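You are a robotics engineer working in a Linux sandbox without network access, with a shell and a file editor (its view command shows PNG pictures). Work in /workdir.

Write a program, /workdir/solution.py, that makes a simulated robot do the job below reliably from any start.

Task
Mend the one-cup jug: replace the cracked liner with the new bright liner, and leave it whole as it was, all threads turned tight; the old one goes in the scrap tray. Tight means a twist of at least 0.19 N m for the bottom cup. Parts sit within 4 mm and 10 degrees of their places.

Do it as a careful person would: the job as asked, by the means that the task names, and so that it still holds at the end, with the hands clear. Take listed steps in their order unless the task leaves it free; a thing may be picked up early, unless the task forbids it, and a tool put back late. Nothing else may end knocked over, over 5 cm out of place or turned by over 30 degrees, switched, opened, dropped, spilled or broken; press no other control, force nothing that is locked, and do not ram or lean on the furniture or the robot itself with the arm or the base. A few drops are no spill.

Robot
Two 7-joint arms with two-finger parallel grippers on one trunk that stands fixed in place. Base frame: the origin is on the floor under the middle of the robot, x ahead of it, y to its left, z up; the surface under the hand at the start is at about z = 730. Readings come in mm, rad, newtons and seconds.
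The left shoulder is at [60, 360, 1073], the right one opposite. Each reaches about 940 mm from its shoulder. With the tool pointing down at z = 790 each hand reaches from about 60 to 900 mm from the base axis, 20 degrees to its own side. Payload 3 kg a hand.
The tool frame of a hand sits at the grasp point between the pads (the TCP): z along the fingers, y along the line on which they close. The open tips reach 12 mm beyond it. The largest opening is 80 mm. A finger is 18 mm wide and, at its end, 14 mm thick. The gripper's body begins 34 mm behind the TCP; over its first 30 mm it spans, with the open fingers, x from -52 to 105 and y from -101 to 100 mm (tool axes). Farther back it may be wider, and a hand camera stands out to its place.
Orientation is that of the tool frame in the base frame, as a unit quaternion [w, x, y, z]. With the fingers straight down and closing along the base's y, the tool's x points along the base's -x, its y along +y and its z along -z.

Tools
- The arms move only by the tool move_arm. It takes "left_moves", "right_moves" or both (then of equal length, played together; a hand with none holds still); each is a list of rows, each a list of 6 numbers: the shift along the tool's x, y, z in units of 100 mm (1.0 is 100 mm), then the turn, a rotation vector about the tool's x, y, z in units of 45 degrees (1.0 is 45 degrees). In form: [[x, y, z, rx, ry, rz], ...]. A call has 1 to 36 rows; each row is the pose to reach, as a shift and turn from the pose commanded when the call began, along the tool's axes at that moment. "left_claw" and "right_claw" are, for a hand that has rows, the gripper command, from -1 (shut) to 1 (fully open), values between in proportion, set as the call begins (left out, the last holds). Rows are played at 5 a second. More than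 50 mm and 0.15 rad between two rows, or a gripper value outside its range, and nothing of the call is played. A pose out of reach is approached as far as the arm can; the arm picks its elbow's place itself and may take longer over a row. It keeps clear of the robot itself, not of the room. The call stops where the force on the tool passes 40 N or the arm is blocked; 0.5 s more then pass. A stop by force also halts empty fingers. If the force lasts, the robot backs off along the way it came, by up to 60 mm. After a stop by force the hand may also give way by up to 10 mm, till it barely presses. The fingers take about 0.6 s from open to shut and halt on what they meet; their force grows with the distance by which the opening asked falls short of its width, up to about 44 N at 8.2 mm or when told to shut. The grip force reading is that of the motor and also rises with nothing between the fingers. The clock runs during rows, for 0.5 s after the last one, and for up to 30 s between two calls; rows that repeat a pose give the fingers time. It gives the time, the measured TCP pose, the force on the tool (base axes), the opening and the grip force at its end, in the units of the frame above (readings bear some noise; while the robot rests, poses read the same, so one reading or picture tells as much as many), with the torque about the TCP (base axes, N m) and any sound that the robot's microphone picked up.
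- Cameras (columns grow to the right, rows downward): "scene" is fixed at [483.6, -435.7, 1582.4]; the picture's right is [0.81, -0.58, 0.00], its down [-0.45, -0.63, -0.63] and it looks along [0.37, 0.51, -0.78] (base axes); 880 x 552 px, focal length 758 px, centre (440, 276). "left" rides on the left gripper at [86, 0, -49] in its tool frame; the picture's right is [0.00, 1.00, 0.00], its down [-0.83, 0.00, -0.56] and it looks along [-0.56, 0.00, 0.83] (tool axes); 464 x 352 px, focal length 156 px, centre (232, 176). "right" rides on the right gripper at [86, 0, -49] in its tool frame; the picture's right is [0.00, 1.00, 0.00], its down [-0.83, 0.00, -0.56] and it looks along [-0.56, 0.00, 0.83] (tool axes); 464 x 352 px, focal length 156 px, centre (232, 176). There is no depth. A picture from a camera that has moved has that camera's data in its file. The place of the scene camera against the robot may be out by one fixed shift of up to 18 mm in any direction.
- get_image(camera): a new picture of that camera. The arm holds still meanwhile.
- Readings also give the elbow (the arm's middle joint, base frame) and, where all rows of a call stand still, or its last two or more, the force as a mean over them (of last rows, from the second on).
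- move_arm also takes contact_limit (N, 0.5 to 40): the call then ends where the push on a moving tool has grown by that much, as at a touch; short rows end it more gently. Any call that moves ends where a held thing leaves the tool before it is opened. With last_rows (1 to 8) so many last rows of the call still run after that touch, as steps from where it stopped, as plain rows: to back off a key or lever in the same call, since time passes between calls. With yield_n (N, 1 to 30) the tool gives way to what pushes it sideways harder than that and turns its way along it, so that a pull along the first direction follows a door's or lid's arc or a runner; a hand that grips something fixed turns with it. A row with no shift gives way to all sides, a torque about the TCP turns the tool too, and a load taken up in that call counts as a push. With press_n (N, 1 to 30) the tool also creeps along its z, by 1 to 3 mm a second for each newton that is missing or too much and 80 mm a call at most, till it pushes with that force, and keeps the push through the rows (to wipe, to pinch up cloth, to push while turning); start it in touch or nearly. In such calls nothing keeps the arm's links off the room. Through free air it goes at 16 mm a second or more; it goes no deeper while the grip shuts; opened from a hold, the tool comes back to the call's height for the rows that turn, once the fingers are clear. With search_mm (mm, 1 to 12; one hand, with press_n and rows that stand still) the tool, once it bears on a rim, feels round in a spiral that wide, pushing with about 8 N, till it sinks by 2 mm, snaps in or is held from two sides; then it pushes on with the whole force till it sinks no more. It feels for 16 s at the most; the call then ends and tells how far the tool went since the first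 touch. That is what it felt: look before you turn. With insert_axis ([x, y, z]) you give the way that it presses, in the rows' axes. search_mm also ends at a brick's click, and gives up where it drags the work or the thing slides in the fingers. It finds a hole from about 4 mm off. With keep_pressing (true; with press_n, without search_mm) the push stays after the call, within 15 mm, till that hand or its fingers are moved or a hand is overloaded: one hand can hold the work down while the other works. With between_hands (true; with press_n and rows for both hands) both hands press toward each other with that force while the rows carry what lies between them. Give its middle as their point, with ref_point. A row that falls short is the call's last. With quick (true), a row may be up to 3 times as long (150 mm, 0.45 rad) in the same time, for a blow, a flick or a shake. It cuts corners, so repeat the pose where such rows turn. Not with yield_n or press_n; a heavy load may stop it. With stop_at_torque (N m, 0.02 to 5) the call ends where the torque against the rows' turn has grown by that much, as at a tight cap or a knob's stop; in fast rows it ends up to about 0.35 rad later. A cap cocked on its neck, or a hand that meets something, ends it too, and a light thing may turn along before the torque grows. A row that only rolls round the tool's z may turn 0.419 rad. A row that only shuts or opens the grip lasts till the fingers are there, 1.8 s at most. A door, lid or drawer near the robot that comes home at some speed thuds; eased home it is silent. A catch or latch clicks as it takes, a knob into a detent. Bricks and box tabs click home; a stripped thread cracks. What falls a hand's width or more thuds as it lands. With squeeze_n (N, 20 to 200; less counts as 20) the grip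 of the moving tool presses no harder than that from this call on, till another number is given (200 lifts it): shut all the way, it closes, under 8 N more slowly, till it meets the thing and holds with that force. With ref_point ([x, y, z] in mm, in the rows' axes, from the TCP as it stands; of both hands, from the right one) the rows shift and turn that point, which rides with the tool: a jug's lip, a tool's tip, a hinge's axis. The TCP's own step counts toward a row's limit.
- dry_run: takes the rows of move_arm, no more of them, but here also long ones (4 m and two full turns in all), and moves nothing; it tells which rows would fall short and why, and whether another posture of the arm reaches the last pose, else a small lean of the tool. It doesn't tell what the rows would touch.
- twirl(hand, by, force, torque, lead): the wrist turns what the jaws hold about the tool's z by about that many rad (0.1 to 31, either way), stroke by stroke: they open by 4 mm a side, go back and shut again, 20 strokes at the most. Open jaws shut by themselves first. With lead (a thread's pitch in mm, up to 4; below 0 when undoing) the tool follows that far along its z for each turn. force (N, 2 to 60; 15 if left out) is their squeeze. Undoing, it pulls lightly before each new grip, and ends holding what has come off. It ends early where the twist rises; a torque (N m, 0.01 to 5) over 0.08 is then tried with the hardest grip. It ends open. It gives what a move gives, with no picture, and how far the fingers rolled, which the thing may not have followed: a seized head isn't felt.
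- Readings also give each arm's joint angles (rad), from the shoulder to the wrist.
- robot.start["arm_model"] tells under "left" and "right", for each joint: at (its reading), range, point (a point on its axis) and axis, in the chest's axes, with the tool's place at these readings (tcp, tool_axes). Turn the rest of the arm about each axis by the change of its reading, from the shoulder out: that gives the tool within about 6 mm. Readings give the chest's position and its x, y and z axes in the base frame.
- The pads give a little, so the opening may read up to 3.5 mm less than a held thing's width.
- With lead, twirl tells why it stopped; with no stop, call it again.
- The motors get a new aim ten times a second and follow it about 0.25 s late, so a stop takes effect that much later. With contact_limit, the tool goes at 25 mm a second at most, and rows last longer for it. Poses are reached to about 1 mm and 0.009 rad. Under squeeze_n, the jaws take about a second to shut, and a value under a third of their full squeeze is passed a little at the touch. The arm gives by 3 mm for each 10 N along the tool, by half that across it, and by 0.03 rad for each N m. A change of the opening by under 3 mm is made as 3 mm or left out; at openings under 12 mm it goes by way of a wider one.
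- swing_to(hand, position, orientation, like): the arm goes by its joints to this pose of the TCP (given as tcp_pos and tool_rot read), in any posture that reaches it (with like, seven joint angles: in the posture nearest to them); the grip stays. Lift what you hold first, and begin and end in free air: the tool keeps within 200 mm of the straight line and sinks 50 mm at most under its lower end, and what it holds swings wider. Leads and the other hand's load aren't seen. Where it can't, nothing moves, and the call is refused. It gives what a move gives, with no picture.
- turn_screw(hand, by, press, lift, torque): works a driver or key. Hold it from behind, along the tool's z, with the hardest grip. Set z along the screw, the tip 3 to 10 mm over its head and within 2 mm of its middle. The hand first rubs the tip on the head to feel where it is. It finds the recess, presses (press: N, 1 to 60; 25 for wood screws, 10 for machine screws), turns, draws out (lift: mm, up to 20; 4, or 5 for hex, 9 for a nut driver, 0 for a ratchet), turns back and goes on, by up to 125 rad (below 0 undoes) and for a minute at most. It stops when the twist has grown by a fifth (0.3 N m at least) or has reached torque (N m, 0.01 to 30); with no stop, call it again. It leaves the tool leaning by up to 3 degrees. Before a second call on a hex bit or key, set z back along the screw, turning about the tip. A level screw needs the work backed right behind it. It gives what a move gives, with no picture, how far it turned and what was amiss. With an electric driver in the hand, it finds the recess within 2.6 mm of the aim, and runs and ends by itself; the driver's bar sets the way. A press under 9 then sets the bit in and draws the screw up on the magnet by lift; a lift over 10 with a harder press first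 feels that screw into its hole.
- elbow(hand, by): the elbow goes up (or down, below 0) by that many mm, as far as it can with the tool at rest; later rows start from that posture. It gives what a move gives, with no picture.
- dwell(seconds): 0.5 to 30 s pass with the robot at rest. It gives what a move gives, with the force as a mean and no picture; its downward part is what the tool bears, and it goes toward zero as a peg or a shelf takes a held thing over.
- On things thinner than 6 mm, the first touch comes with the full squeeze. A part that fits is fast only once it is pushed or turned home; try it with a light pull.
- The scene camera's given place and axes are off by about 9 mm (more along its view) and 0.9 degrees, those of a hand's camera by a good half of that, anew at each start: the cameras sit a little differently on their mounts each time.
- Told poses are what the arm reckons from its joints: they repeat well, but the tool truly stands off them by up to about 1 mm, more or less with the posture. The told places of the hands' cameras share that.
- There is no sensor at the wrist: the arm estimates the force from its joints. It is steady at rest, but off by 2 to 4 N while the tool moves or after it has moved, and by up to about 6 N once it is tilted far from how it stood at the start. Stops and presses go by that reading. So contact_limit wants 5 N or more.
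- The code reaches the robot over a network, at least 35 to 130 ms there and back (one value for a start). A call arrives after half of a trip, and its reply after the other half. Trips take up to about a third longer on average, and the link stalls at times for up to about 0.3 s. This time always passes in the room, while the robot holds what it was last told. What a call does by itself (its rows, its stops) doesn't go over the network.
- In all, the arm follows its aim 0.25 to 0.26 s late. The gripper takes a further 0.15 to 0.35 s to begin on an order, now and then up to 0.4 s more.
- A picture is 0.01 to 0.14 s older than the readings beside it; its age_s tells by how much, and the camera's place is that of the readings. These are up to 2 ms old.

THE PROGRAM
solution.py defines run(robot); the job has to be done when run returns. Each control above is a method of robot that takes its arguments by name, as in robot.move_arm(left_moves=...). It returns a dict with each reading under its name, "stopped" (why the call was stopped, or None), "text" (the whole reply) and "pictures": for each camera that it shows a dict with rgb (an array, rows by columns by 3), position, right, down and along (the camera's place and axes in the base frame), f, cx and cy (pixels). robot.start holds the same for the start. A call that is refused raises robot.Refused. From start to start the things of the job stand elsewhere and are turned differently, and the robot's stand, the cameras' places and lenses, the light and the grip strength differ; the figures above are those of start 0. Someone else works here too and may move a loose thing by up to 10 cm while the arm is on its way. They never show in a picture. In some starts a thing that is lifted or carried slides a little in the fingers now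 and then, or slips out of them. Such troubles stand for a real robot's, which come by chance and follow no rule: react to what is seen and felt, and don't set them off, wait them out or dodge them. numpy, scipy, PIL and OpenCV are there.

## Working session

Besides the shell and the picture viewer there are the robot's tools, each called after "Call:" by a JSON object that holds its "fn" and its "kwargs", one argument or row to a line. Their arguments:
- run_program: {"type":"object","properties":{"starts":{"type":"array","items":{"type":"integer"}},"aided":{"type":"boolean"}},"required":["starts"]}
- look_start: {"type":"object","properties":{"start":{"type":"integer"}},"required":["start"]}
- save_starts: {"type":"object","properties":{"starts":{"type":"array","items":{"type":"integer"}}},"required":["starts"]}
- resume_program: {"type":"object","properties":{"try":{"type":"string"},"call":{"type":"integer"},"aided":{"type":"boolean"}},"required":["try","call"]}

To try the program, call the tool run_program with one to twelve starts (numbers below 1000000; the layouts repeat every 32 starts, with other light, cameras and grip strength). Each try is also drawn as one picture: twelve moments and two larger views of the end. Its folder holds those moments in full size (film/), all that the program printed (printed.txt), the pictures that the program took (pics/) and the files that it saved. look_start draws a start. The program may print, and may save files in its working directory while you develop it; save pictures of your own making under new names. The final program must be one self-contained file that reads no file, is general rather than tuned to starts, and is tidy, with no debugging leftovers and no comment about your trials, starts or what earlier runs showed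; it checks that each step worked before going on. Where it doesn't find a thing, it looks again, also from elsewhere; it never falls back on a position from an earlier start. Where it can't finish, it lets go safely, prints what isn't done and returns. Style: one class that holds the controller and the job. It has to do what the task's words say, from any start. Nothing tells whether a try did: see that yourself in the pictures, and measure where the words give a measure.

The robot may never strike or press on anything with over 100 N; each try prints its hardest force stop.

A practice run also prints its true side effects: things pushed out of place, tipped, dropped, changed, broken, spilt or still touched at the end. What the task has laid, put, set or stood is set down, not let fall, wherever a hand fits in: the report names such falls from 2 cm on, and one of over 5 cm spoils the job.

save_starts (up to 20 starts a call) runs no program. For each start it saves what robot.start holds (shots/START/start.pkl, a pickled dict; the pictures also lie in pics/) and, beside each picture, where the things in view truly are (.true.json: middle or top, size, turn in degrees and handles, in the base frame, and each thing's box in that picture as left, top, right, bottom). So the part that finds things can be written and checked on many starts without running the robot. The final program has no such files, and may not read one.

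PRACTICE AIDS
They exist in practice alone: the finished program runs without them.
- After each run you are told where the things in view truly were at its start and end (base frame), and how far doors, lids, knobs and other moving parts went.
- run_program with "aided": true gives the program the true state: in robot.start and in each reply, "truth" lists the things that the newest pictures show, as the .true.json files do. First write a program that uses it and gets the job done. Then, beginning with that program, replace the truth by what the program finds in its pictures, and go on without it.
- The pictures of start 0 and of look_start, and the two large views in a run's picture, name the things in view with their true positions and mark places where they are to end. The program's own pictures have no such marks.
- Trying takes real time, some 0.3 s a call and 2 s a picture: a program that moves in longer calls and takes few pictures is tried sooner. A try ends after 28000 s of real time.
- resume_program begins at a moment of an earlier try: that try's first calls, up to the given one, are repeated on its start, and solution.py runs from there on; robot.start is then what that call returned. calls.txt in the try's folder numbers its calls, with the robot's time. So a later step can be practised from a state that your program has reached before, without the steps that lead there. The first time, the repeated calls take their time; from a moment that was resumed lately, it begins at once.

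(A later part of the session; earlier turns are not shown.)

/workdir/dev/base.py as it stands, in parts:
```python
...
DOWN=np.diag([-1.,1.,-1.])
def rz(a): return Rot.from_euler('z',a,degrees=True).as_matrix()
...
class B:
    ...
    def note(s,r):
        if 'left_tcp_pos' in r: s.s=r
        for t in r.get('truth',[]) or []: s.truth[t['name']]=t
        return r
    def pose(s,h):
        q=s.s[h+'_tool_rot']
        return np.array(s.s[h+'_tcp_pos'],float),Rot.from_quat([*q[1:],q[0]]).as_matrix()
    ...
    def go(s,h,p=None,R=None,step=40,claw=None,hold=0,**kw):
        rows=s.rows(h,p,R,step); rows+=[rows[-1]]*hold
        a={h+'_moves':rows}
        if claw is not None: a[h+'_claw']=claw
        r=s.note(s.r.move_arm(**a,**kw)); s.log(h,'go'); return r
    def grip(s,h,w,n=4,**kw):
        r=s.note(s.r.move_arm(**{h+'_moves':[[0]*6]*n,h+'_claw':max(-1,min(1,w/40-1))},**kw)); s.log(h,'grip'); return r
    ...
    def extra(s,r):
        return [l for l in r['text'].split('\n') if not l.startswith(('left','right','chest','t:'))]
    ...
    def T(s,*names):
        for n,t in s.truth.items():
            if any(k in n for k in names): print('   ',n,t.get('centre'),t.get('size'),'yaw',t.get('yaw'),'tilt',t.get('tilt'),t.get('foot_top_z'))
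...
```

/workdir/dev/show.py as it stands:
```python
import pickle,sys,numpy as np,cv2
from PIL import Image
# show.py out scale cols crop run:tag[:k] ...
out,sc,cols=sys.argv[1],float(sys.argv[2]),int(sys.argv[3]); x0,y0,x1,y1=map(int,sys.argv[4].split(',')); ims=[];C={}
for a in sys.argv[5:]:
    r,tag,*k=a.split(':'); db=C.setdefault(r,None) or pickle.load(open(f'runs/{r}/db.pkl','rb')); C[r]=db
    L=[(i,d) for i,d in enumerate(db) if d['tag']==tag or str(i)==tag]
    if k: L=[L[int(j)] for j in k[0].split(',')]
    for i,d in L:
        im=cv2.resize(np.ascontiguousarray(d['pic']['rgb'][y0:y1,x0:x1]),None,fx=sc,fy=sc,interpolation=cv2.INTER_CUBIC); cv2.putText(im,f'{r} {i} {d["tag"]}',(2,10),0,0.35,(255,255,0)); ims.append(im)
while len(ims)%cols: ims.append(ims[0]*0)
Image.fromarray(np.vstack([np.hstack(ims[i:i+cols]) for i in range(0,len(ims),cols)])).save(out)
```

View /tmp/m.png

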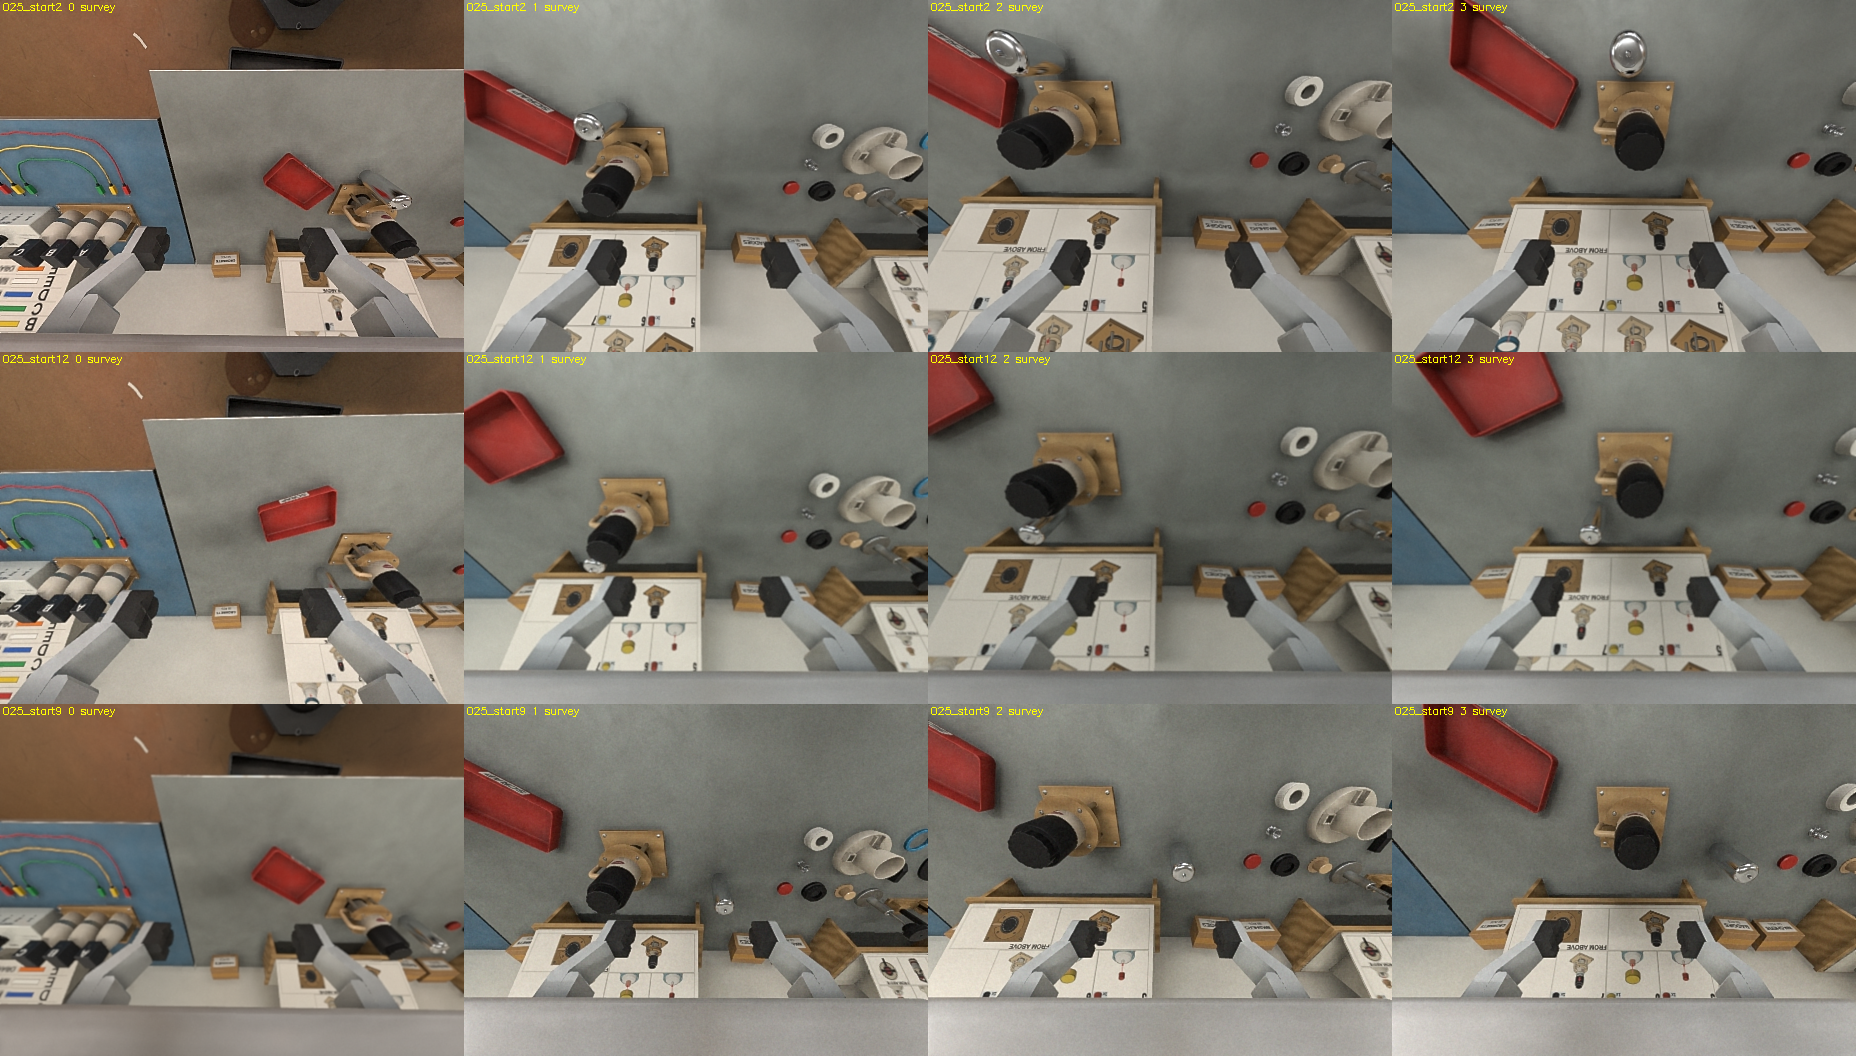

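```bash
cd /workdir; cat > dev/e18.py <<'E'
def run(robot):
    s=B(robot); s.log=lambda *a:None; h='left'; db=[]
    def pic(tag):
        r=s.note(robot.get_image(camera=h)); db.append(dict(tag=tag,hand=h,pic=r['pictures'][h],truth={k:dict(v) for k,v in s.truth.items()},pose=s.pose(h)))
    r=robot.dry_run(left_moves=[[0,0,1,0,0,0],[-5,0,1,0,0,0]]); print({k:v for k,v in r.items() if k!='pictures' and not k.startswith(('left','right','chest'))})
    r=robot.dry_run(left_moves=[[0,0,1,0,0,0]]); print({k:v for k,v in r.items() if k!='pictures' and not k.startswith(('left','right','chest'))})
    def drop(name,z):
        s.go(h,[*s.pose(h)[0][:2],1040],DOWN); c=np.array(s.truth[name]['centre'][:2]); s.go(h,[*c,1040],DOWN,claw=0.7,hold=1); pic('far'); c=np.array(s.truth[name]['centre'][:2])
        s.go(h,[*c,z+15],DOWN,hold=1); s.go(h,[*c,z],DOWN,hold=1); s.grip(h,0,squeeze_n=30); s.go(h,[*c,1020],DOWN,step=15); s.go(h,[600,300 if 'bright' in name else 60,1020],DOWN,step=15)
        r=s.grip(h,70,n=10); print(s.extra(r)); pic('lying'); s.T(name)
        c=np.array(s.truth[name]['centre'][:2])
        for a in (0,-90,-180):
            s.go(h,[*c,950],rz(a)@DOWN,hold=1); pic('lying')
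        s.go(h,None,rz(-90)@DOWN); s.go(h,None,DOWN); s.T(name)
    pic('start')
    drop('cracked liner',885.5); drop('bright liner',855.5)
    pickle.dump(db,open('db.pkl','wb'))
E
cat dev/base.py dev/e18.py > solution.py
```

```text
(no output)
```

Call:
{"fn": "resume_program", "kwargs": {
  "try": "010_start1",
  "call": 64,
  "aided": true
}}

```text
start 1: the program ran to its end; ended at 231 s after 39 calls; force stops 0; side effects: rw cracked was dropped, not set down; picture: runs/027_start1/film.png
truly, at the start (base frame, mm): one-cup jug middle [708.0, 10.0, 802.0], turned -90.0 degrees; bright liner middle [672.0, 218.0, 799.0], turned -151.0 degrees; bottom cup middle [708.0, 30.0, 885.0], turned -90.0 degrees; scrap top [738.0, -228.0, 734.0], turned -108.0 degrees; scrap tray middle [738.0, -228.0, 747.0], turned -108.0 degrees
truly, at the end (base frame, mm): one-cup jug middle [716.0, 12.0, 802.0], turned -62.0 degrees; bright liner middle [601.0, 300.0, 799.0], turned -152.0 degrees; tip cap middle [497.0, 250.0, 736.0], turned -62.0 degrees; pressure pad middle [537.0, 379.0, 738.0], turned -62.0 degrees; bottom cup middle [431.0, 382.0, 764.0], turned 89.0 degrees; cracked liner middle [600.0, 59.0, 799.0], turned -61.0 degrees; pump bellows middle [658.0, 475.0, 744.0], turned -90.0 degrees; pump spring middle [733.0, 470.0, 743.0], turned -90.0 degrees; pump collar middle [823.0, 540.0, 741.0], turned -90.0 degrees
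{'stopped': None, 'text': 'left hand would fall short: row 2 (row 2: the arm is stretched; short by 413.0 mm and 0.0 rad; no clear posture reaches the last pose from here)', 'truth': [{'name': 'one-cup jug', 'centre': [716.0, 12.0, 802.0], 'size': [107.0, 66.0, 120.0], 'yaw': -62.0, 'tilt': 0, 'foot_top_z': [742.0, 862.0]}, {'name': 'bright liner', 'centre': [672.0, 218.0, 799.0], 'size': [47.0, 47.0, 138.0], 'yaw': -151.0, 'tilt': 0, 'foot_top_z': [730.0, 868.0]}, {'name': 'bottom cup', 'centre': [431.0, 382.0, 764.0], 'size': [66.0, 66.0, 68.0], 'yaw': 89.0, 'tilt': 0, 'foot_top_z': [730.0, 798.0]}, {'name': 'scrap', 'top': [738.0, -228.0, 734.0], 'size': [184.0, 104.0], 'yaw': -108.0}, {'name': 'leaflet', 'centre': [966.0, -21.0, 973.0], 'size': [420.0, 193.0, 265.0], 'yaw': -88.0, 'tilt': 0, 'foot_top_z': [840.0, 1105.0]}, {'name': 'scrap tray', 'centre': [738.0, -228.0, 747.0], 'size': [190.0, 110.0, 35.0], 'yaw': -108.0, 'tilt': 0, 'foot_top_z': [730.0, 765.0]}]}
{'stopped': None, 'text': 'every row is in reach', 'every row is in reach': '', 'truth': [{'name': 'one-cup jug', 'centre': [716.0, 12.0, 802.0], 'size': [107.0, 66.0, 120.0], 'yaw': -62.0, 'tilt': 0, 'foot_top_z': [742.0, 862.0]}, {'name': 'bright liner', 'centre': [672.0, 218.0, 799.0], 'size': [47.0, 47.0, 138.0], 'yaw': -151.0, 'tilt': 0, 'foot_top_z': [730.0, 868.0]}, {'name': 'bottom cup', 'centre': [431.0, 382.0, 764.0], 'size': [66.0, 66.0, 68.0], 'yaw': 89.0, 'tilt': 0, 'foot_top_z': [730.0, 798.0]}, {'name': 'scrap', 'top': [738.0, -228.0, 734.0], 'size': [184.0, 104.0], 'yaw': -108.0}, {'name': 'leaflet', 'centre': [966.0, -21.0, 973.0], 'size': [420.0, 193.0, 265.0], 'yaw': -88.0, 'tilt': 0, 'foot_top_z': [840.0, 1105.0]}, {'name': 'scrap tray', 'centre': [738.0, -228.0, 747.0], 'size': [190.0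, 110.0, 35.0], 'yaw': -108.0, 'tilt': 0, 'foot_top_z': [730.0, 765.0]}]}
['heard: thud']
    cracked liner [600.0, 59.0, 799.0] [47.0, 47.0, 138.0] yaw -61.0 tilt 0 [730.0, 868.0]
    cracked liner [600.0, 59.0, 799.0] [47.0, 47.0, 138.0] yaw -61.0 tilt 0 [730.0, 868.0]
['heard: thud']
    bright liner [601.0, 300.0, 799.0] [47.0, 47.0, 138.0] yaw -152.0 tilt 0 [730.0, 868.0]
    bright liner [601.0, 300.0, 799.0] [47.0, 47.0, 138.0] yaw -152.0 tilt 0 [730.0, 868.0]
```

```bash
cd /workdir; sed -i "s/s.go(h,\[600,300 if 'bright' in name else 60,1020\],DOWN,step=15)/s.go(h,[590,230 if 'bright' in name else 30,1020],rx(-25 if 'bright' in name else 25)@DOWN,step=15)/; /dry_run/d" dev/e18.py; cat dev/base.py dev/e18.py > solution.py
```

```text
(no output)
```

Call:
{"fn": "resume_program", "kwargs": {
  "try": "010_start1",
  "call": 64,
  "aided": true
}}

```text
start 1: the program ran to its end; ended at 232 s after 37 calls; force stops 0; side effects: rw cracked was dropped, not set down; picture: runs/028_start1/film.png
truly, at the start (base frame, mm): one-cup jug middle [708.0, 10.0, 802.0], turned -90.0 degrees; bright liner middle [672.0, 218.0, 799.0], turned -151.0 degrees; bottom cup middle [708.0, 30.0, 885.0], turned -90.0 degrees; scrap top [738.0, -228.0, 734.0], turned -108.0 degrees; scrap tray middle [738.0, -228.0, 747.0], turned -108.0 degrees
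truly, at the end (base frame, mm): one-cup jug middle [716.0, 12.0, 802.0], turned -62.0 degrees; bright liner middle [589.0, 300.0, 754.0], turned -180.0 degrees; tip cap middle [497.0, 250.0, 736.0], turned -62.0 degrees; pressure pad middle [537.0, 379.0, 738.0], turned -62.0 degrees; bottom cup middle [431.0, 382.0, 764.0], turned 89.0 degrees; cracked liner middle [590.0, -45.0, 754.0], turned 1.0 degrees; pump bellows middle [658.0, 475.0, 744.0], turned -90.0 degrees; pump spring middle [733.0, 470.0, 743.0], turned -90.0 degrees; pump collar middle [823.0, 540.0, 741.0], turned -90.0 degrees
['heard: thud']
    cracked liner [590.0, -45.0, 754.0] [47.0, 47.0, 138.0] yaw 1.0 tilt 90 [722.0, 785.0]
    cracked liner [590.0, -45.0, 754.0] [47.0, 47.0, 138.0] yaw 1.0 tilt 90 [722.0, 785.0]
['heard: thud']
    bright liner [589.0, 300.0, 754.0] [47.0, 47.0, 138.0] yaw -180.0 tilt 90 [722.0, 785.0]
    bright liner [589.0, 300.0, 754.0] [47.0, 47.0, 138.0] yaw -180.0 tilt 90 [722.0, 785.0]
```

```bash
cd /workdir; python3 dev/show.py /tmp/m.png 1 4 0,0,464,352 028_start1:lying; python3 dev/show.py /tmp/n.png 2 5 132,20,332,260 025_start2:"far bright liner" 025_start2:"near bright liner"  025_start2:"gripped bright liner" 025_start2:"carry bright liner" 025_start12:"far bright liner" 025_start12:"near bright liner"  025_start12:"gripped bright liner" 025_start12:"carry bright liner"
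```

```text
(no output)
```

View /tmp/m.png

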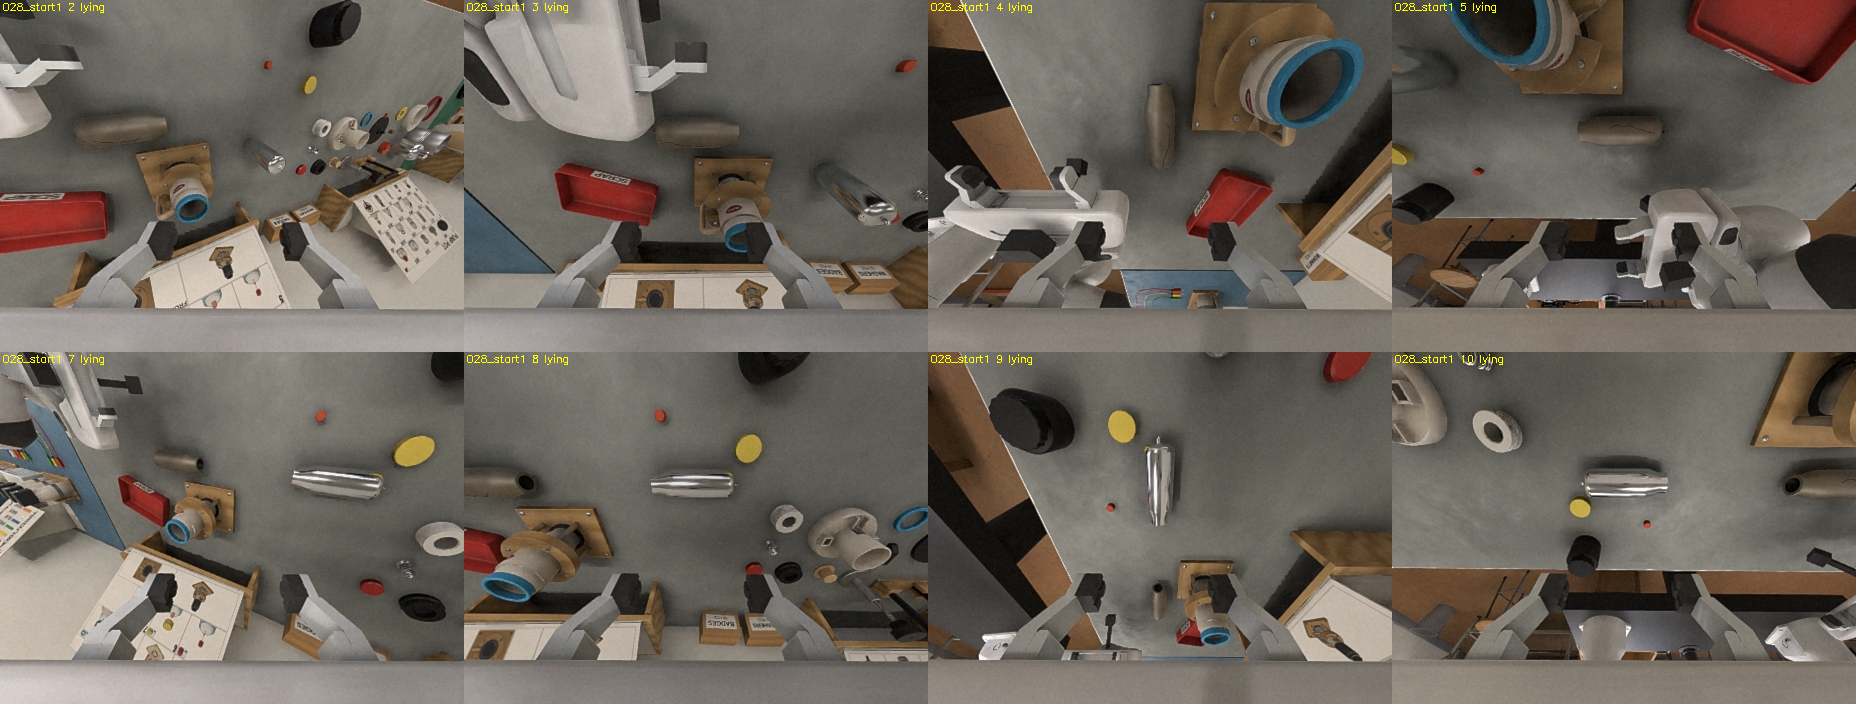

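View /tmp/n.png

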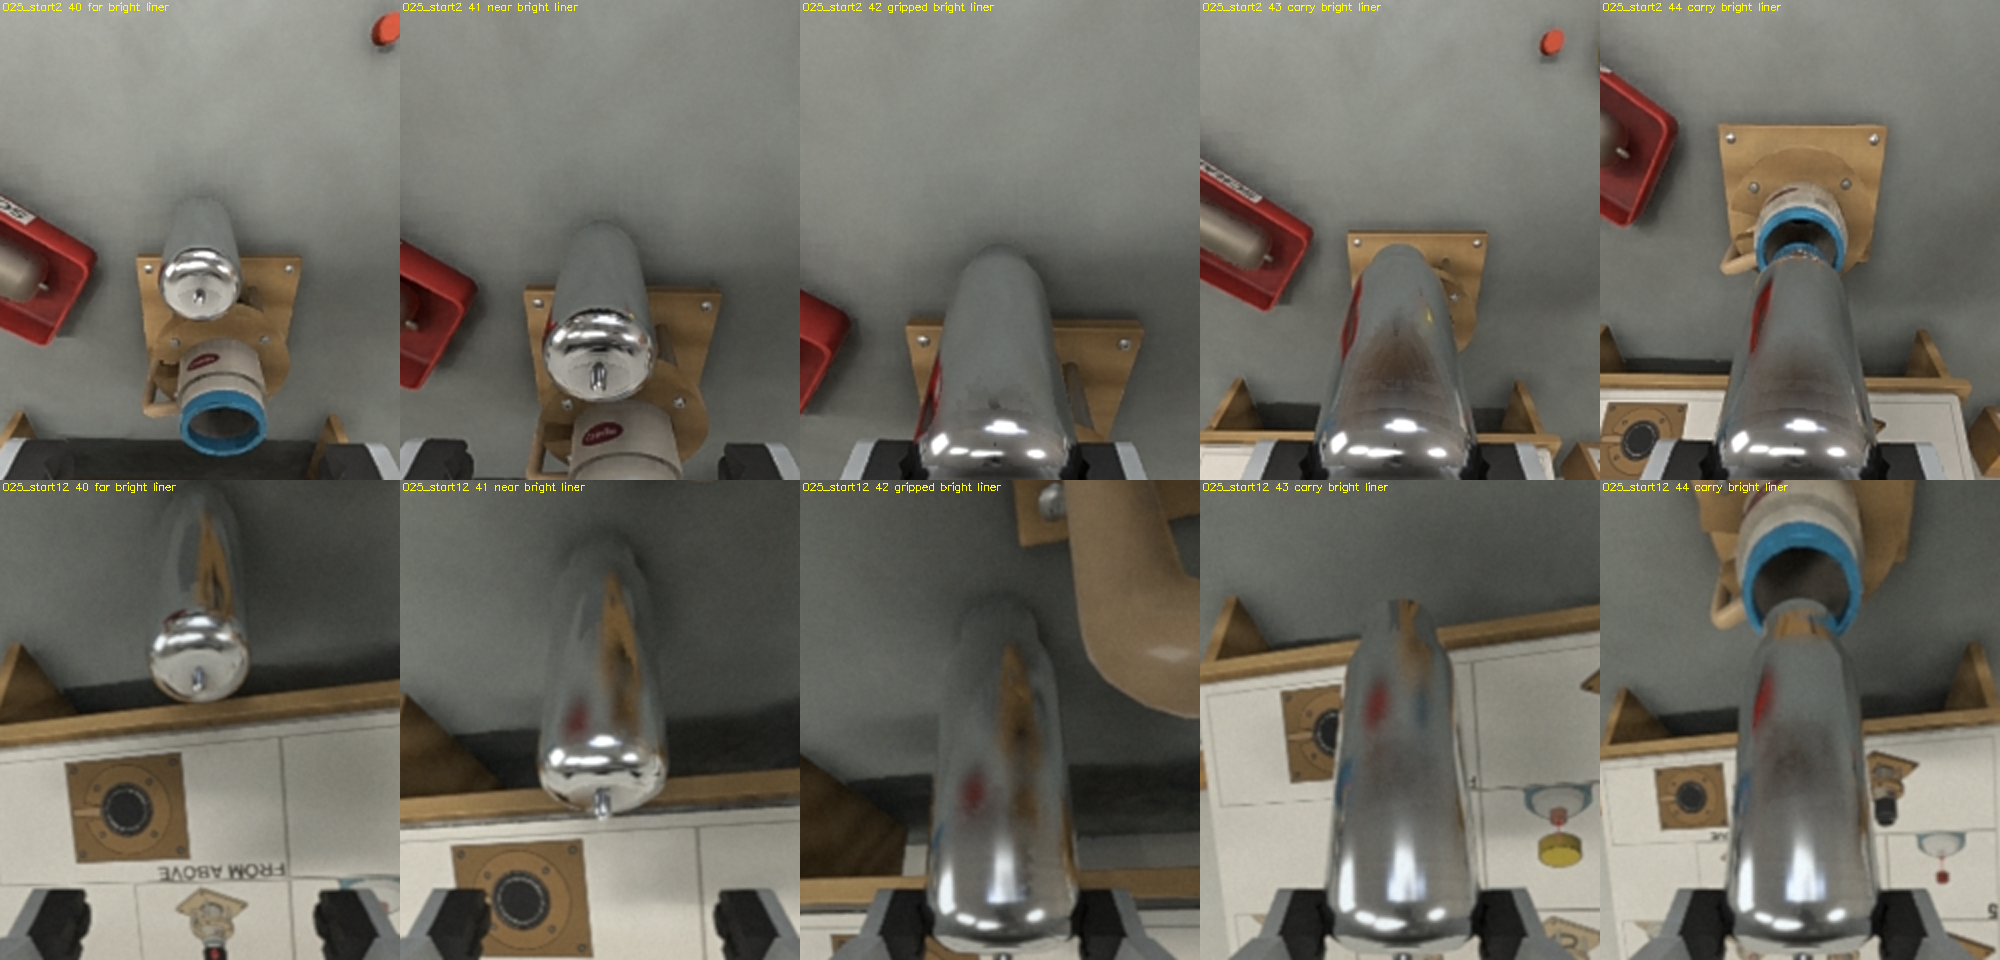

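```bash
cd /workdir; python3 - <<'E'
import pickle,glob,json,numpy as np,scipy,cv2,sys
print(scipy.__version__,cv2.__version__,np.__version__,sys.version)
s=pickle.load(open('shots/2/start.pkl','rb')); print(list(s)); print(s['arm_model']['left'] if not isinstance(s['arm_model']['left'],dict) else {k:(v if k!='joints' else v[-1]) for k,v in s['arm_model']['left'].items()})
Z=set();C=set()
for k in range(32):
    s=pickle.load(open(f'shots/{k}/start.pkl','rb')); C.add(tuple(np.round(s['chest position'])))
    for f in glob.glob(f'shots/{k}/pics/*.true.json'):
        for t in json.load(open(f))['things']:
            if t['name'] in('bright liner','bottom cup'): Z.add((t['name'],*t['foot_top_z']))
print(Z,C)
for r in ('025_start2','025_start9','025_start13'):
    db=pickle.load(open(f'runs/{r}/db.pkl','rb'))
    for d in db:
        if d['tag'] in('cup on','set pressure pad','set tip cap','ring','end'):
            print(r,d['tag'],d['pose'][0],[(n[-5:],d['truth'][n]['centre'],d['truth'][n]['foot_top_z']) for n in {'cup on':['bottom cup'],'end':['bottom cup'],'set pressure pad':['pressure pad'],'set tip cap':['tip cap'],'ring':['centring ring','bright liner']}[d['tag']]])
E
python3 dev/show.py /tmp/m.png 1 4 0,0,464,352 025_start2:tray 025_start2:"set cracked liner" 025_start5:tray 025_start5:"set cracked liner"
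```

```text
1.16.1 4.12.0 2.3.5 3.13.15 (main, Aug  5 2026, 12:25:43) [GCC 15.3.0]
['stopped', 'text', 't', 'left_tcp_pos', 'left_tool_rot', 'left_ft_force', 'left_torque', 'left_width', 'left_grip_force', 'left_joint angles', 'left_elbow', 'right_tcp_pos', 'right_tool_rot', 'right_ft_force', 'right_torque', 'right_width', 'right_grip_force', 'right_joint angles', 'right_elbow', 'chest position', 'chest axes', 'pictures', 'arm_model']
{'at': [-0.00733, -0.28047, 0.07994, 2.25531, 0.02409, 1.16675, 0.06021], 'range': [[-2.86234, 2.86234], [-1.72788, 1.72788], [-2.86234, 2.86234], [0.10472, 3.03687], [-2.86234, 2.86234], [-0.57596, 3.12414], [-3.64774, 2.07694]], 'point': [[60.0, 360.0, 0.0], [60.0, 360.0, 0.0], [-27.5, 359.4, 303.7], [51.6, 353.4, 326.4], [436.2, 328.3, 251.0], [436.2, 328.3, 251.0], [524.0, 323.0, 143.9]], 'axis': [[0.0, 0.0, -1.0], [-0.0073, 1.0, 0.0], [0.2768, 0.002, -0.9609], [0.0694, 0.9973, 0.0221], [-0.9175, 0.0551, 0.3939], [0.0599, 0.9982, -0.0001], [0.0008, 0.0001, 1.0]], 'slides': [False, False, False, False, False, False, False], 'tcp': [523.9, 323.0, 43.9], 'tool_axes': [[-1.0, -0.0002, 0.0008], [-0.0002, 1.0, -0.0001], [-0.0008, -0.0001, -1.0]]}
{('bright liner', 730.0, 868.0), ('bottom cup', 850.0, 919.0)} {(np.float64(-0.0), np.float64(-0.0), np.float64(1073.0))}
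025_start2 set pressure pad [539.8 239.9 785.4] [('e pad', [541.0, 240.0, 738.0], [730.0, 746.0])]
025_start2 set tip cap [540.1 179.6 784.2] [('p cap', [539.0, 181.0, 736.0], [730.0, 742.0])]
025_start2 ring [758.   79.6 925.6] [(' ring', [757.0, 80.0, 868.0], [862.0, 873.0]), ('liner', [757.0, 80.0, 823.0], [754.0, 892.0])]
025_start2 ring [757.9  80.3 925.7] [(' ring', [757.0, 80.0, 868.0], [862.0, 873.0]), ('liner', [758.0, 80.0, 823.0], [754.0, 892.0])]
025_start2 ring [758.4  80.6 924.4] [(' ring', [758.0, 80.0, 868.0], [862.0, 873.0]), ('liner', [757.0, 80.0, 823.0], [754.0, 892.0])]
025_start2 set tip cap [757.2  79.4 937.1] [('p cap', [757.0, 80.0, 890.0], [884.0, 896.0])]
025_start2 set pressure pad [757.7  79.9 934.1] [('e pad', [757.0, 80.0, 892.0], [884.0, 900.0])]
025_start2 cup on [758.1  80.  924.8] [('m cup', [758.0, 80.0, 892.0], [858.0, 927.0])]
025_start2 end [758.2  79.8 977.2] [('m cup', [759.0, 81.0, 885.0], [850.0, 919.0])]
025_start9 set pressure pad [540.6 140.  785.5] [('e pad', [541.0, 140.0, 738.0], [730.0, 746.0])]
025_start9 set tip cap [540.6  80.1 783.5] [('p cap', [541.0, 80.0, 736.0], [730.0, 742.0])]
025_start9 ring [758.6  80.4 924.9] [(' ring', [758.0, 80.0, 868.0], [862.0, 873.0]), ('liner', [758.0, 81.0, 823.0], [754.0, 892.0])]
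025_start9 ring [757.2  79.3 925.9] [(' ring', [758.0, 80.0, 868.0], [862.0, 873.0]), ('liner', [758.0, 79.0, 823.0], [754.0, 892.0])]
025_start9 ring [757.9  80.1 924.7] [(' ring', [758.0, 79.0, 868.0], [862.0, 873.0]), ('liner', [757.0, 78.0, 823.0], [754.0, 892.0])]
025_start9 set tip cap [757.3  77.8 936.4] [('p cap', [757.0, 78.0, 890.0], [884.0, 896.0])]
025_start9 set pressure pad [757.4  78.  938. ] [('e pad', [757.0, 78.0, 892.0], [884.0, 900.0])]
025_start9 cup on [758.4  79.7 938.5] [('m cup', [758.0, 80.0, 906.0], [872.0, 941.0])]
025_start9 end [757.9  80.4 977.8] [('m cup', [758.0, 81.0, 885.0], [850.0, 919.0])]
025_start13 set pressure pad [539.8 180.1 784.2] [('e pad', [540.0, 180.0, 738.0], [730.0, 746.0])]
025_start13 set tip cap [540.  121.3 949.5] [('p cap', [540.0, 121.0, 736.0], [730.0, 742.0])]
025_start13 ring [808.8 129.4 924.9] [(' ring', [807.0, 129.0, 868.0], [862.0, 873.0]), ('liner', [806.0, 128.0, 823.0], [754.0, 892.0])]
025_start13 ring [807.8 130.3 925.8] [(' ring', [806.0, 129.0, 868.0], [862.0, 873.0]), ('liner', [806.0, 130.0, 823.0], [754.0, 892.0])]
025_start13 ring [807.7 129.9 925.3] [(' ring', [807.0, 129.0, 868.0], [862.0, 873.0]), ('liner', [807.0, 129.0, 823.0], [754.0, 892.0])]
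025_start13 set tip cap [806.8 130.1 937. ] [('p cap', [807.0, 129.0, 890.0], [884.0, 896.0])]
025_start13 set pressure pad [807.1 128.5 938.2] [('e pad', [807.0, 128.0, 892.0], [884.0, 900.0])]
025_start13 cup on [808.5 129.5 948.4] [('m cup', [807.0, 129.0, 906.0], [872.0, 941.0])]
025_start13 end [809.8 129.5 982.9] [('m cup', [809.0, 130.0, 890.0], [856.0, 924.0])]
```

View /tmp/m.png

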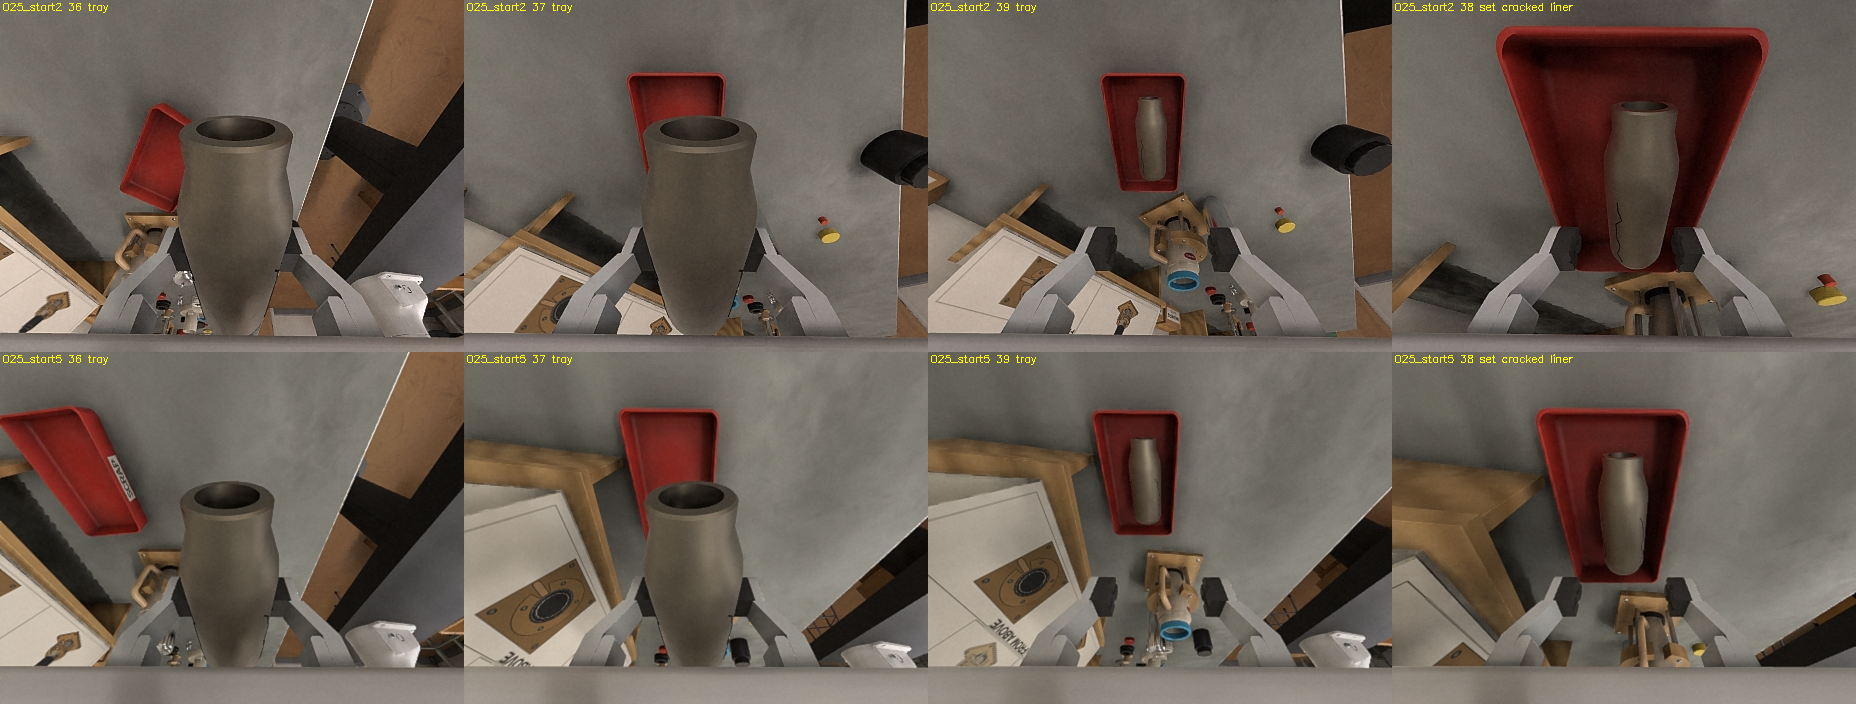

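```bash
cd /workdir; cat > src/10_head.py <<'E'
"""Mend the one-cup jug.

The left hand takes off the bottom cup, the pressure pad and the tip cap, draws the cracked liner out through the
centring ring and passes it to the right hand, which lays it in the scrap tray. The left hand then puts in the
bright liner, refits the parts and turns the cup tight. A part that is moved or slips is looked for, stood up again
if need be, and the step is begun anew. Lengths are in mm and angles in degrees, in the base frame.
"""
import itertools
from types import SimpleNamespace

import cv2
import numpy as np
from scipy.optimize import least_squares
from scipy.spatial import ConvexHull
from scipy.spatial.transform import Rotation

Setback = InterruptedError  # a step went wrong and is begun again
GiveUp = RuntimeError       # the job cannot be finished

X, Y, Z = UPRIGHT = np.eye(3)
norm = np.linalg.norm


def turn(axis, degrees):
    return Rotation.from_rotvec(np.radians(degrees) * np.asarray(axis, float)).as_matrix()


def tool(yaw=0, lean=0, roll=0):
    """A hand that points down, turned by yaw, leant about its closing line (camera up) and rolled sideways."""
    return turn(Z, yaw) @ turn(Y, 180 + lean) @ turn(X, roll)


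def heading(vector):
    return np.degrees(np.arctan2(vector[1], vector[0]))


def wrap(degrees):
    return (degrees + 180) % 360 - 180


def unit(vector):
    return vector / max(norm(vector), 1e-9)


def at(point, z):
    return np.array([point[0], point[1], z], float)


def apart(one, other):
    return norm(at(one, 0) - at(other, 0))


def circle(radius, count=48):
    angle = np.linspace(0, 2 * np.pi, count, endpoint=False)
    return radius * np.c_[np.cos(angle), np.sin(angle), np.zeros(count)]


def lathe(*profile):
    """Points on a turned solid, from pairs of height and radius."""
    return np.vstack([circle(radius) + height * Z for height, radius in profile])


def grid(xs, ys, zs):
    return np.array(list(itertools.product(xs, ys, zs)), float)


# The robot. Each wrist turns about equally far to both sides of its middle yaw.
OTHER = {"left": "right", "right": "left"}
SHOULDER = {"left": np.array([60, 360, 1073]), "right": np.array([60, -360, 1073])}
HOME = {"left": np.array([470, 340, 1060]), "right": np.array([470, -340, 1060])}
MIDDLE_YAW = {"left": -60, "right": 60}
CAMERA = np.array([86, 0, -49])
FINGER = np.vstack([grid((-9, 0, 9), (0, thick / 2, thick), [z]) for z, thick in ((12, 14), (-8, 14), (-21, 22))])
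PALM = np.vstack([grid((-20, 0, 20), np.linspace(-101, 101, 21), [-34]),
                  grid((-32, 32), np.linspace(-101, 101, 21), (-64, -100)),
                  grid([-52], (-30, 0, 30), (-55, -100)), grid((45, 60, 75, 90, 102), (-15, 0, 15), [-41]),
                  circle(50, 16) - 110 * Z, circle(55, 16) - 210 * Z])

# The work place: heights, and the stand with the jug in it about the jug's axis. The leaflet's shelf is behind it.
TABLE, TRAY_FLOOR, LOOK_FROM = 730.0, 734.0, 990.0
STAND = [grid((-62, 62), (-74, 74), [742]), lathe((828, 55)), lathe((862, 31)), grid((-38, 38), (-76, 0), [850])]
SHELF_BEHIND, SHELF_TOP, LEAFLET_SLOPE = 152, 840, 1.39
BETWEEN_ARMS = np.array([520, -40, 0])

# Outlines about each thing's middle, with the closed end along +z. DOME is what shows of a liner's top.
LINER = lathe((-69, 18.5), (-32, 23.5), (48, 23.5), (56, 19.5), (61, 8))
DOME = lathe((52, 21.5), (57, 18))
SHAPE = {
    "cup": lathe((-34.2, 33), (19, 33), (34.2, 25.5)),
    "pad": lathe((-8, 18), (-7, 19), (7, 19), (8, 18)),
    "cap": lathe((-6, 7), (5.3, 7), (6, 6.3)),
    "ring": lathe((-5.5, 29), (5, 29), (5.5, 28.5)),
    "old liner": LINER,
    "new liner": LINER,
    "tray": np.vstack([corner + circle(6, 12) for corner in grid((-89, 89), (-49, 49), (-17.5, 17.5))]),
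}

# A part is held at a point `along` its axis, `depth` beyond the TCP or up to `slack` more; `seat` is the height of
# its middle on the jug, where it goes over the part named by `over`. The cup sinks to CUP_TIGHT as it is turned.
PART = {
    "cup": SimpleNamespace(width=66, along=5, depth=6, slack=6, squeeze=30, seat=892, over="ring"),
    "pad": SimpleNamespace(width=38, along=0, depth=7, slack=4.5, squeeze=20, seat=892, over="cap"),
    "cap": SimpleNamespace(width=14, along=0, depth=7.5, slack=4.2, squeeze=20, seat=890, over="ring"),
    "ring": SimpleNamespace(width=58, along=0, depth=8, slack=4, squeeze=20, seat=867.5, over="new liner"),
    "old liner": SimpleNamespace(width=47, along=45.5, depth=8, slack=10, squeeze=30, seat=823, over="ring"),
    "new liner": SimpleNamespace(width=47, along=45.5, depth=8, slack=10, squeeze=30, seat=823, over="ring"),
}
ASSEMBLY = ("new liner", "ring", "cap", "pad", "cup")
CUP_TIGHT, PITCH, TIGHT_TWIST = 884.5, 3.0, 0.35
OUTLINE = 48  # points at which an outline is compared with a picture


class JugMender:
    """The controller and the job."""

    def __init__(self, robot):
        self.robot = robot
        self.state = robot.start
        self.mount = {hand: np.zeros(6) for hand in OTHER}  # how each camera sits off its told place and axes
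        self.jug = None    # the jug's axis
        self.things = {}   # middle and turn of each thing that is not in a hand
        self.load = {}     # for a hand that holds a thing: its name, and its middle and turn in the tool's frame
        self.tumbled = {}  # things that may lie any way up, with the views in which they were found
        self.fitted = 0    # how many parts of the assembly are back in the jug
        self.setbacks = 0
E
cat > src/20_control.py <<'E'

    # ---------------------------------------------------------------- moving

    def pose(self, hand):
        w, x, y, z = self.state[hand + "_tool_rot"]
        return np.array(self.state[hand + "_tcp_pos"], float), Rotation.from_quat([x, y, z, w]).as_matrix()

    def play(self, hand, rows, **options):
        """Plays rows and tells whether they were stopped. A load that is gone is a setback."""
        self.state = self.robot.move_arm(**{hand + "_moves": np.asarray(rows, float).tolist()}, **options)
        stopped = self.state["stopped"] or ""
        if hand in self.load:
            name = self.load[hand][0]
            if "left the tool" in stopped or self.state[hand + "_width"] < 0.6 * PART[name].width:
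                self.unload(hand)
                self.tumbled[name] = []
                raise Setback(f"the {name} slipped out of the fingers")
        return bool(stopped)

    def unload(self, hand):
        position, rot = self.pose(hand)
        name, offset, turned = self.load.pop(hand)
        self.things[name] = position + rot @ offset, rot @ turned

    def jaws(self, hand, opening, **options):
        self.play(hand, np.zeros((3, 6)), **{hand + "_claw": min(opening / 40 - 1, 1)}, **options)

    def grip(self, hand, name, squeeze=None):
        """Shuts the fingers and checks that it is the part that they hold."""
        part = PART[name]
        self.jaws(hand, 0, squeeze_n=squeeze or part.squeeze)
        if not 0.75 * part.width < self.state[hand + "_width"] < part.width + 3:
            self.jaws(hand, part.width + 20)
            raise Setback(f"the fingers did not close on the {name}")

    @staticmethod
    def angles(hand, rot):
        """A tool's turn as a swing from pointing down (x, y) and a yaw within the wrist's range (z)."""
        swing = unit(np.cross(-Z, rot[:, 2])) * np.degrees(np.arccos(np.clip(-rot[2, 2], -1, 1)))
        yaw = heading(-turn(swing, -1) @ rot[:, 0])
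        return at(swing, MIDDLE_YAW[hand] + wrap(yaw - MIDDLE_YAW[hand]))

    def path(self, hand, position, rot, step):
        start, first = self.pose(hand)
        begin = self.angles(hand, first)
        change = self.angles(hand, rot) - begin
        count = int(max(norm(position - start) / step, (norm(change[:2]) + abs(change[2])) / 7.5)) + 1
        shares = np.arange(1, count + 1)[:, None] / count
        return [(place, turn(at(angles, 0), 1) @ tool(angles[2]))
                for place, angles in zip(start + shares * (position - start), begin + shares * change)]

    def rows(self, hand, poses):
        start, first = self.pose(hand)
        return [[*((position - start) @ first / 100).tolist(),
                 *(Rotation.from_matrix(first.T @ rot).as_rotvec() / (np.pi / 4)).tolist()] for position, rot in poses]

    def move(self, hand, position, rot=None, opening=None):
        """Goes straight to a pose through free air."""
        rot = self.pose(hand)[1] if rot is None else rot
        poses = self.path(hand, position, rot, 20 if hand in self.load else 35)
        claw = {} if opening is None else {hand + "_claw": min(opening / 40 - 1, 1)}
        for k in range(0, len(poses), 22):
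            rows = self.rows(hand, poses[k:k + 22])
            if self.play(hand, rows + rows[-1:], **claw):
                raise Setback(f"the {hand} hand was stopped on its way")
        if norm(self.pose(hand)[0] - position) > 8:
            raise Setback(f"the {hand} hand fell short")

    def feel(self, hand, position, rot, step=2.5):
        """Goes to a pose or to a touch, and tells how far above the pose the hand has ended."""
        step = max(step, norm(position - self.pose(hand)[0]) / 34)
        rows = self.rows(hand, self.path(hand, position, rot, step))
        self.play(hand, rows + rows[-1:], contact_limit=7)
        return self.pose(hand)[0][2] - position[2]

    def lower(self, hand, position, rot, allowance, step=2.5):
        """Like feel, but tries once more after an early touch, as the force reading drifts on the move."""
        if self.feel(hand, position, rot, step) > allowance:
            self.move(hand, self.pose(hand)[0] + 4 * Z, rot)
            self.feel(hand, position, rot, step)
        return self.pose(hand)[0][2] - position[2]

    def roll(self, degrees, step=20, lead=0, **options):
        """Rolls the left hand clockwise about its own axis, sinking by lead for each turn."""
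        angles = np.linspace(0, degrees, int(abs(degrees) / step) + 2)[1:]
        return self.play("left", [[0, 0, lead * angle / 36000, 0, 0, angle / 45] for angle in angles], **options)

    def cruising_height(self, hand, rot):
        """The height at which the hand and its load pass over everything while they turn to rot."""
        points = self.hand_points(80)
        if hand in self.load:
            points = np.vstack([points, self.load_points(hand)])
        hang = max(-(points @ turned[2]).min() for _, turned in self.path(hand, self.pose(hand)[0], rot, 20))
        tops = [self.points(name)[:, 2].max() for name in self.things if name not in self.tumbled]
        return max([875, *tops]) + 22 + hang

    def cruise(self, hand, position, rot, opening=None):
        """Goes up, across and down to a pose."""
        start, height = self.pose(hand)[0], max(self.cruising_height(hand, rot), position[2])
        if start[2] < height - 5:
            self.move(hand, at(start, height))
        self.move(hand, at(position, height), rot, opening)
        if position[2] < height - 1:
            self.move(hand, position, rot)

    def withdraw(self, hand):
        if hand not in self.load and norm(self.pose(hand)[0] - HOME[hand]) > 20:
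            self.cruise(hand, HOME[hand], tool())

    def travel(self, hand, position, rot, opening=None):
        """Cruises to a pose, with the other hand out of the way."""
        self.withdraw(OTHER[hand])
        self.cruise(hand, position, rot, opening)
E
cat > src/30_vision.py <<'E'

    # ---------------------------------------------------------------- seeing

    def look(self, hand):
        """A picture balanced so that the grey table reads 1, with its camera's data."""
        picture = self.robot.get_image(camera=hand)["pictures"][hand]
        rgb = np.asarray(picture["rgb"], np.float32)
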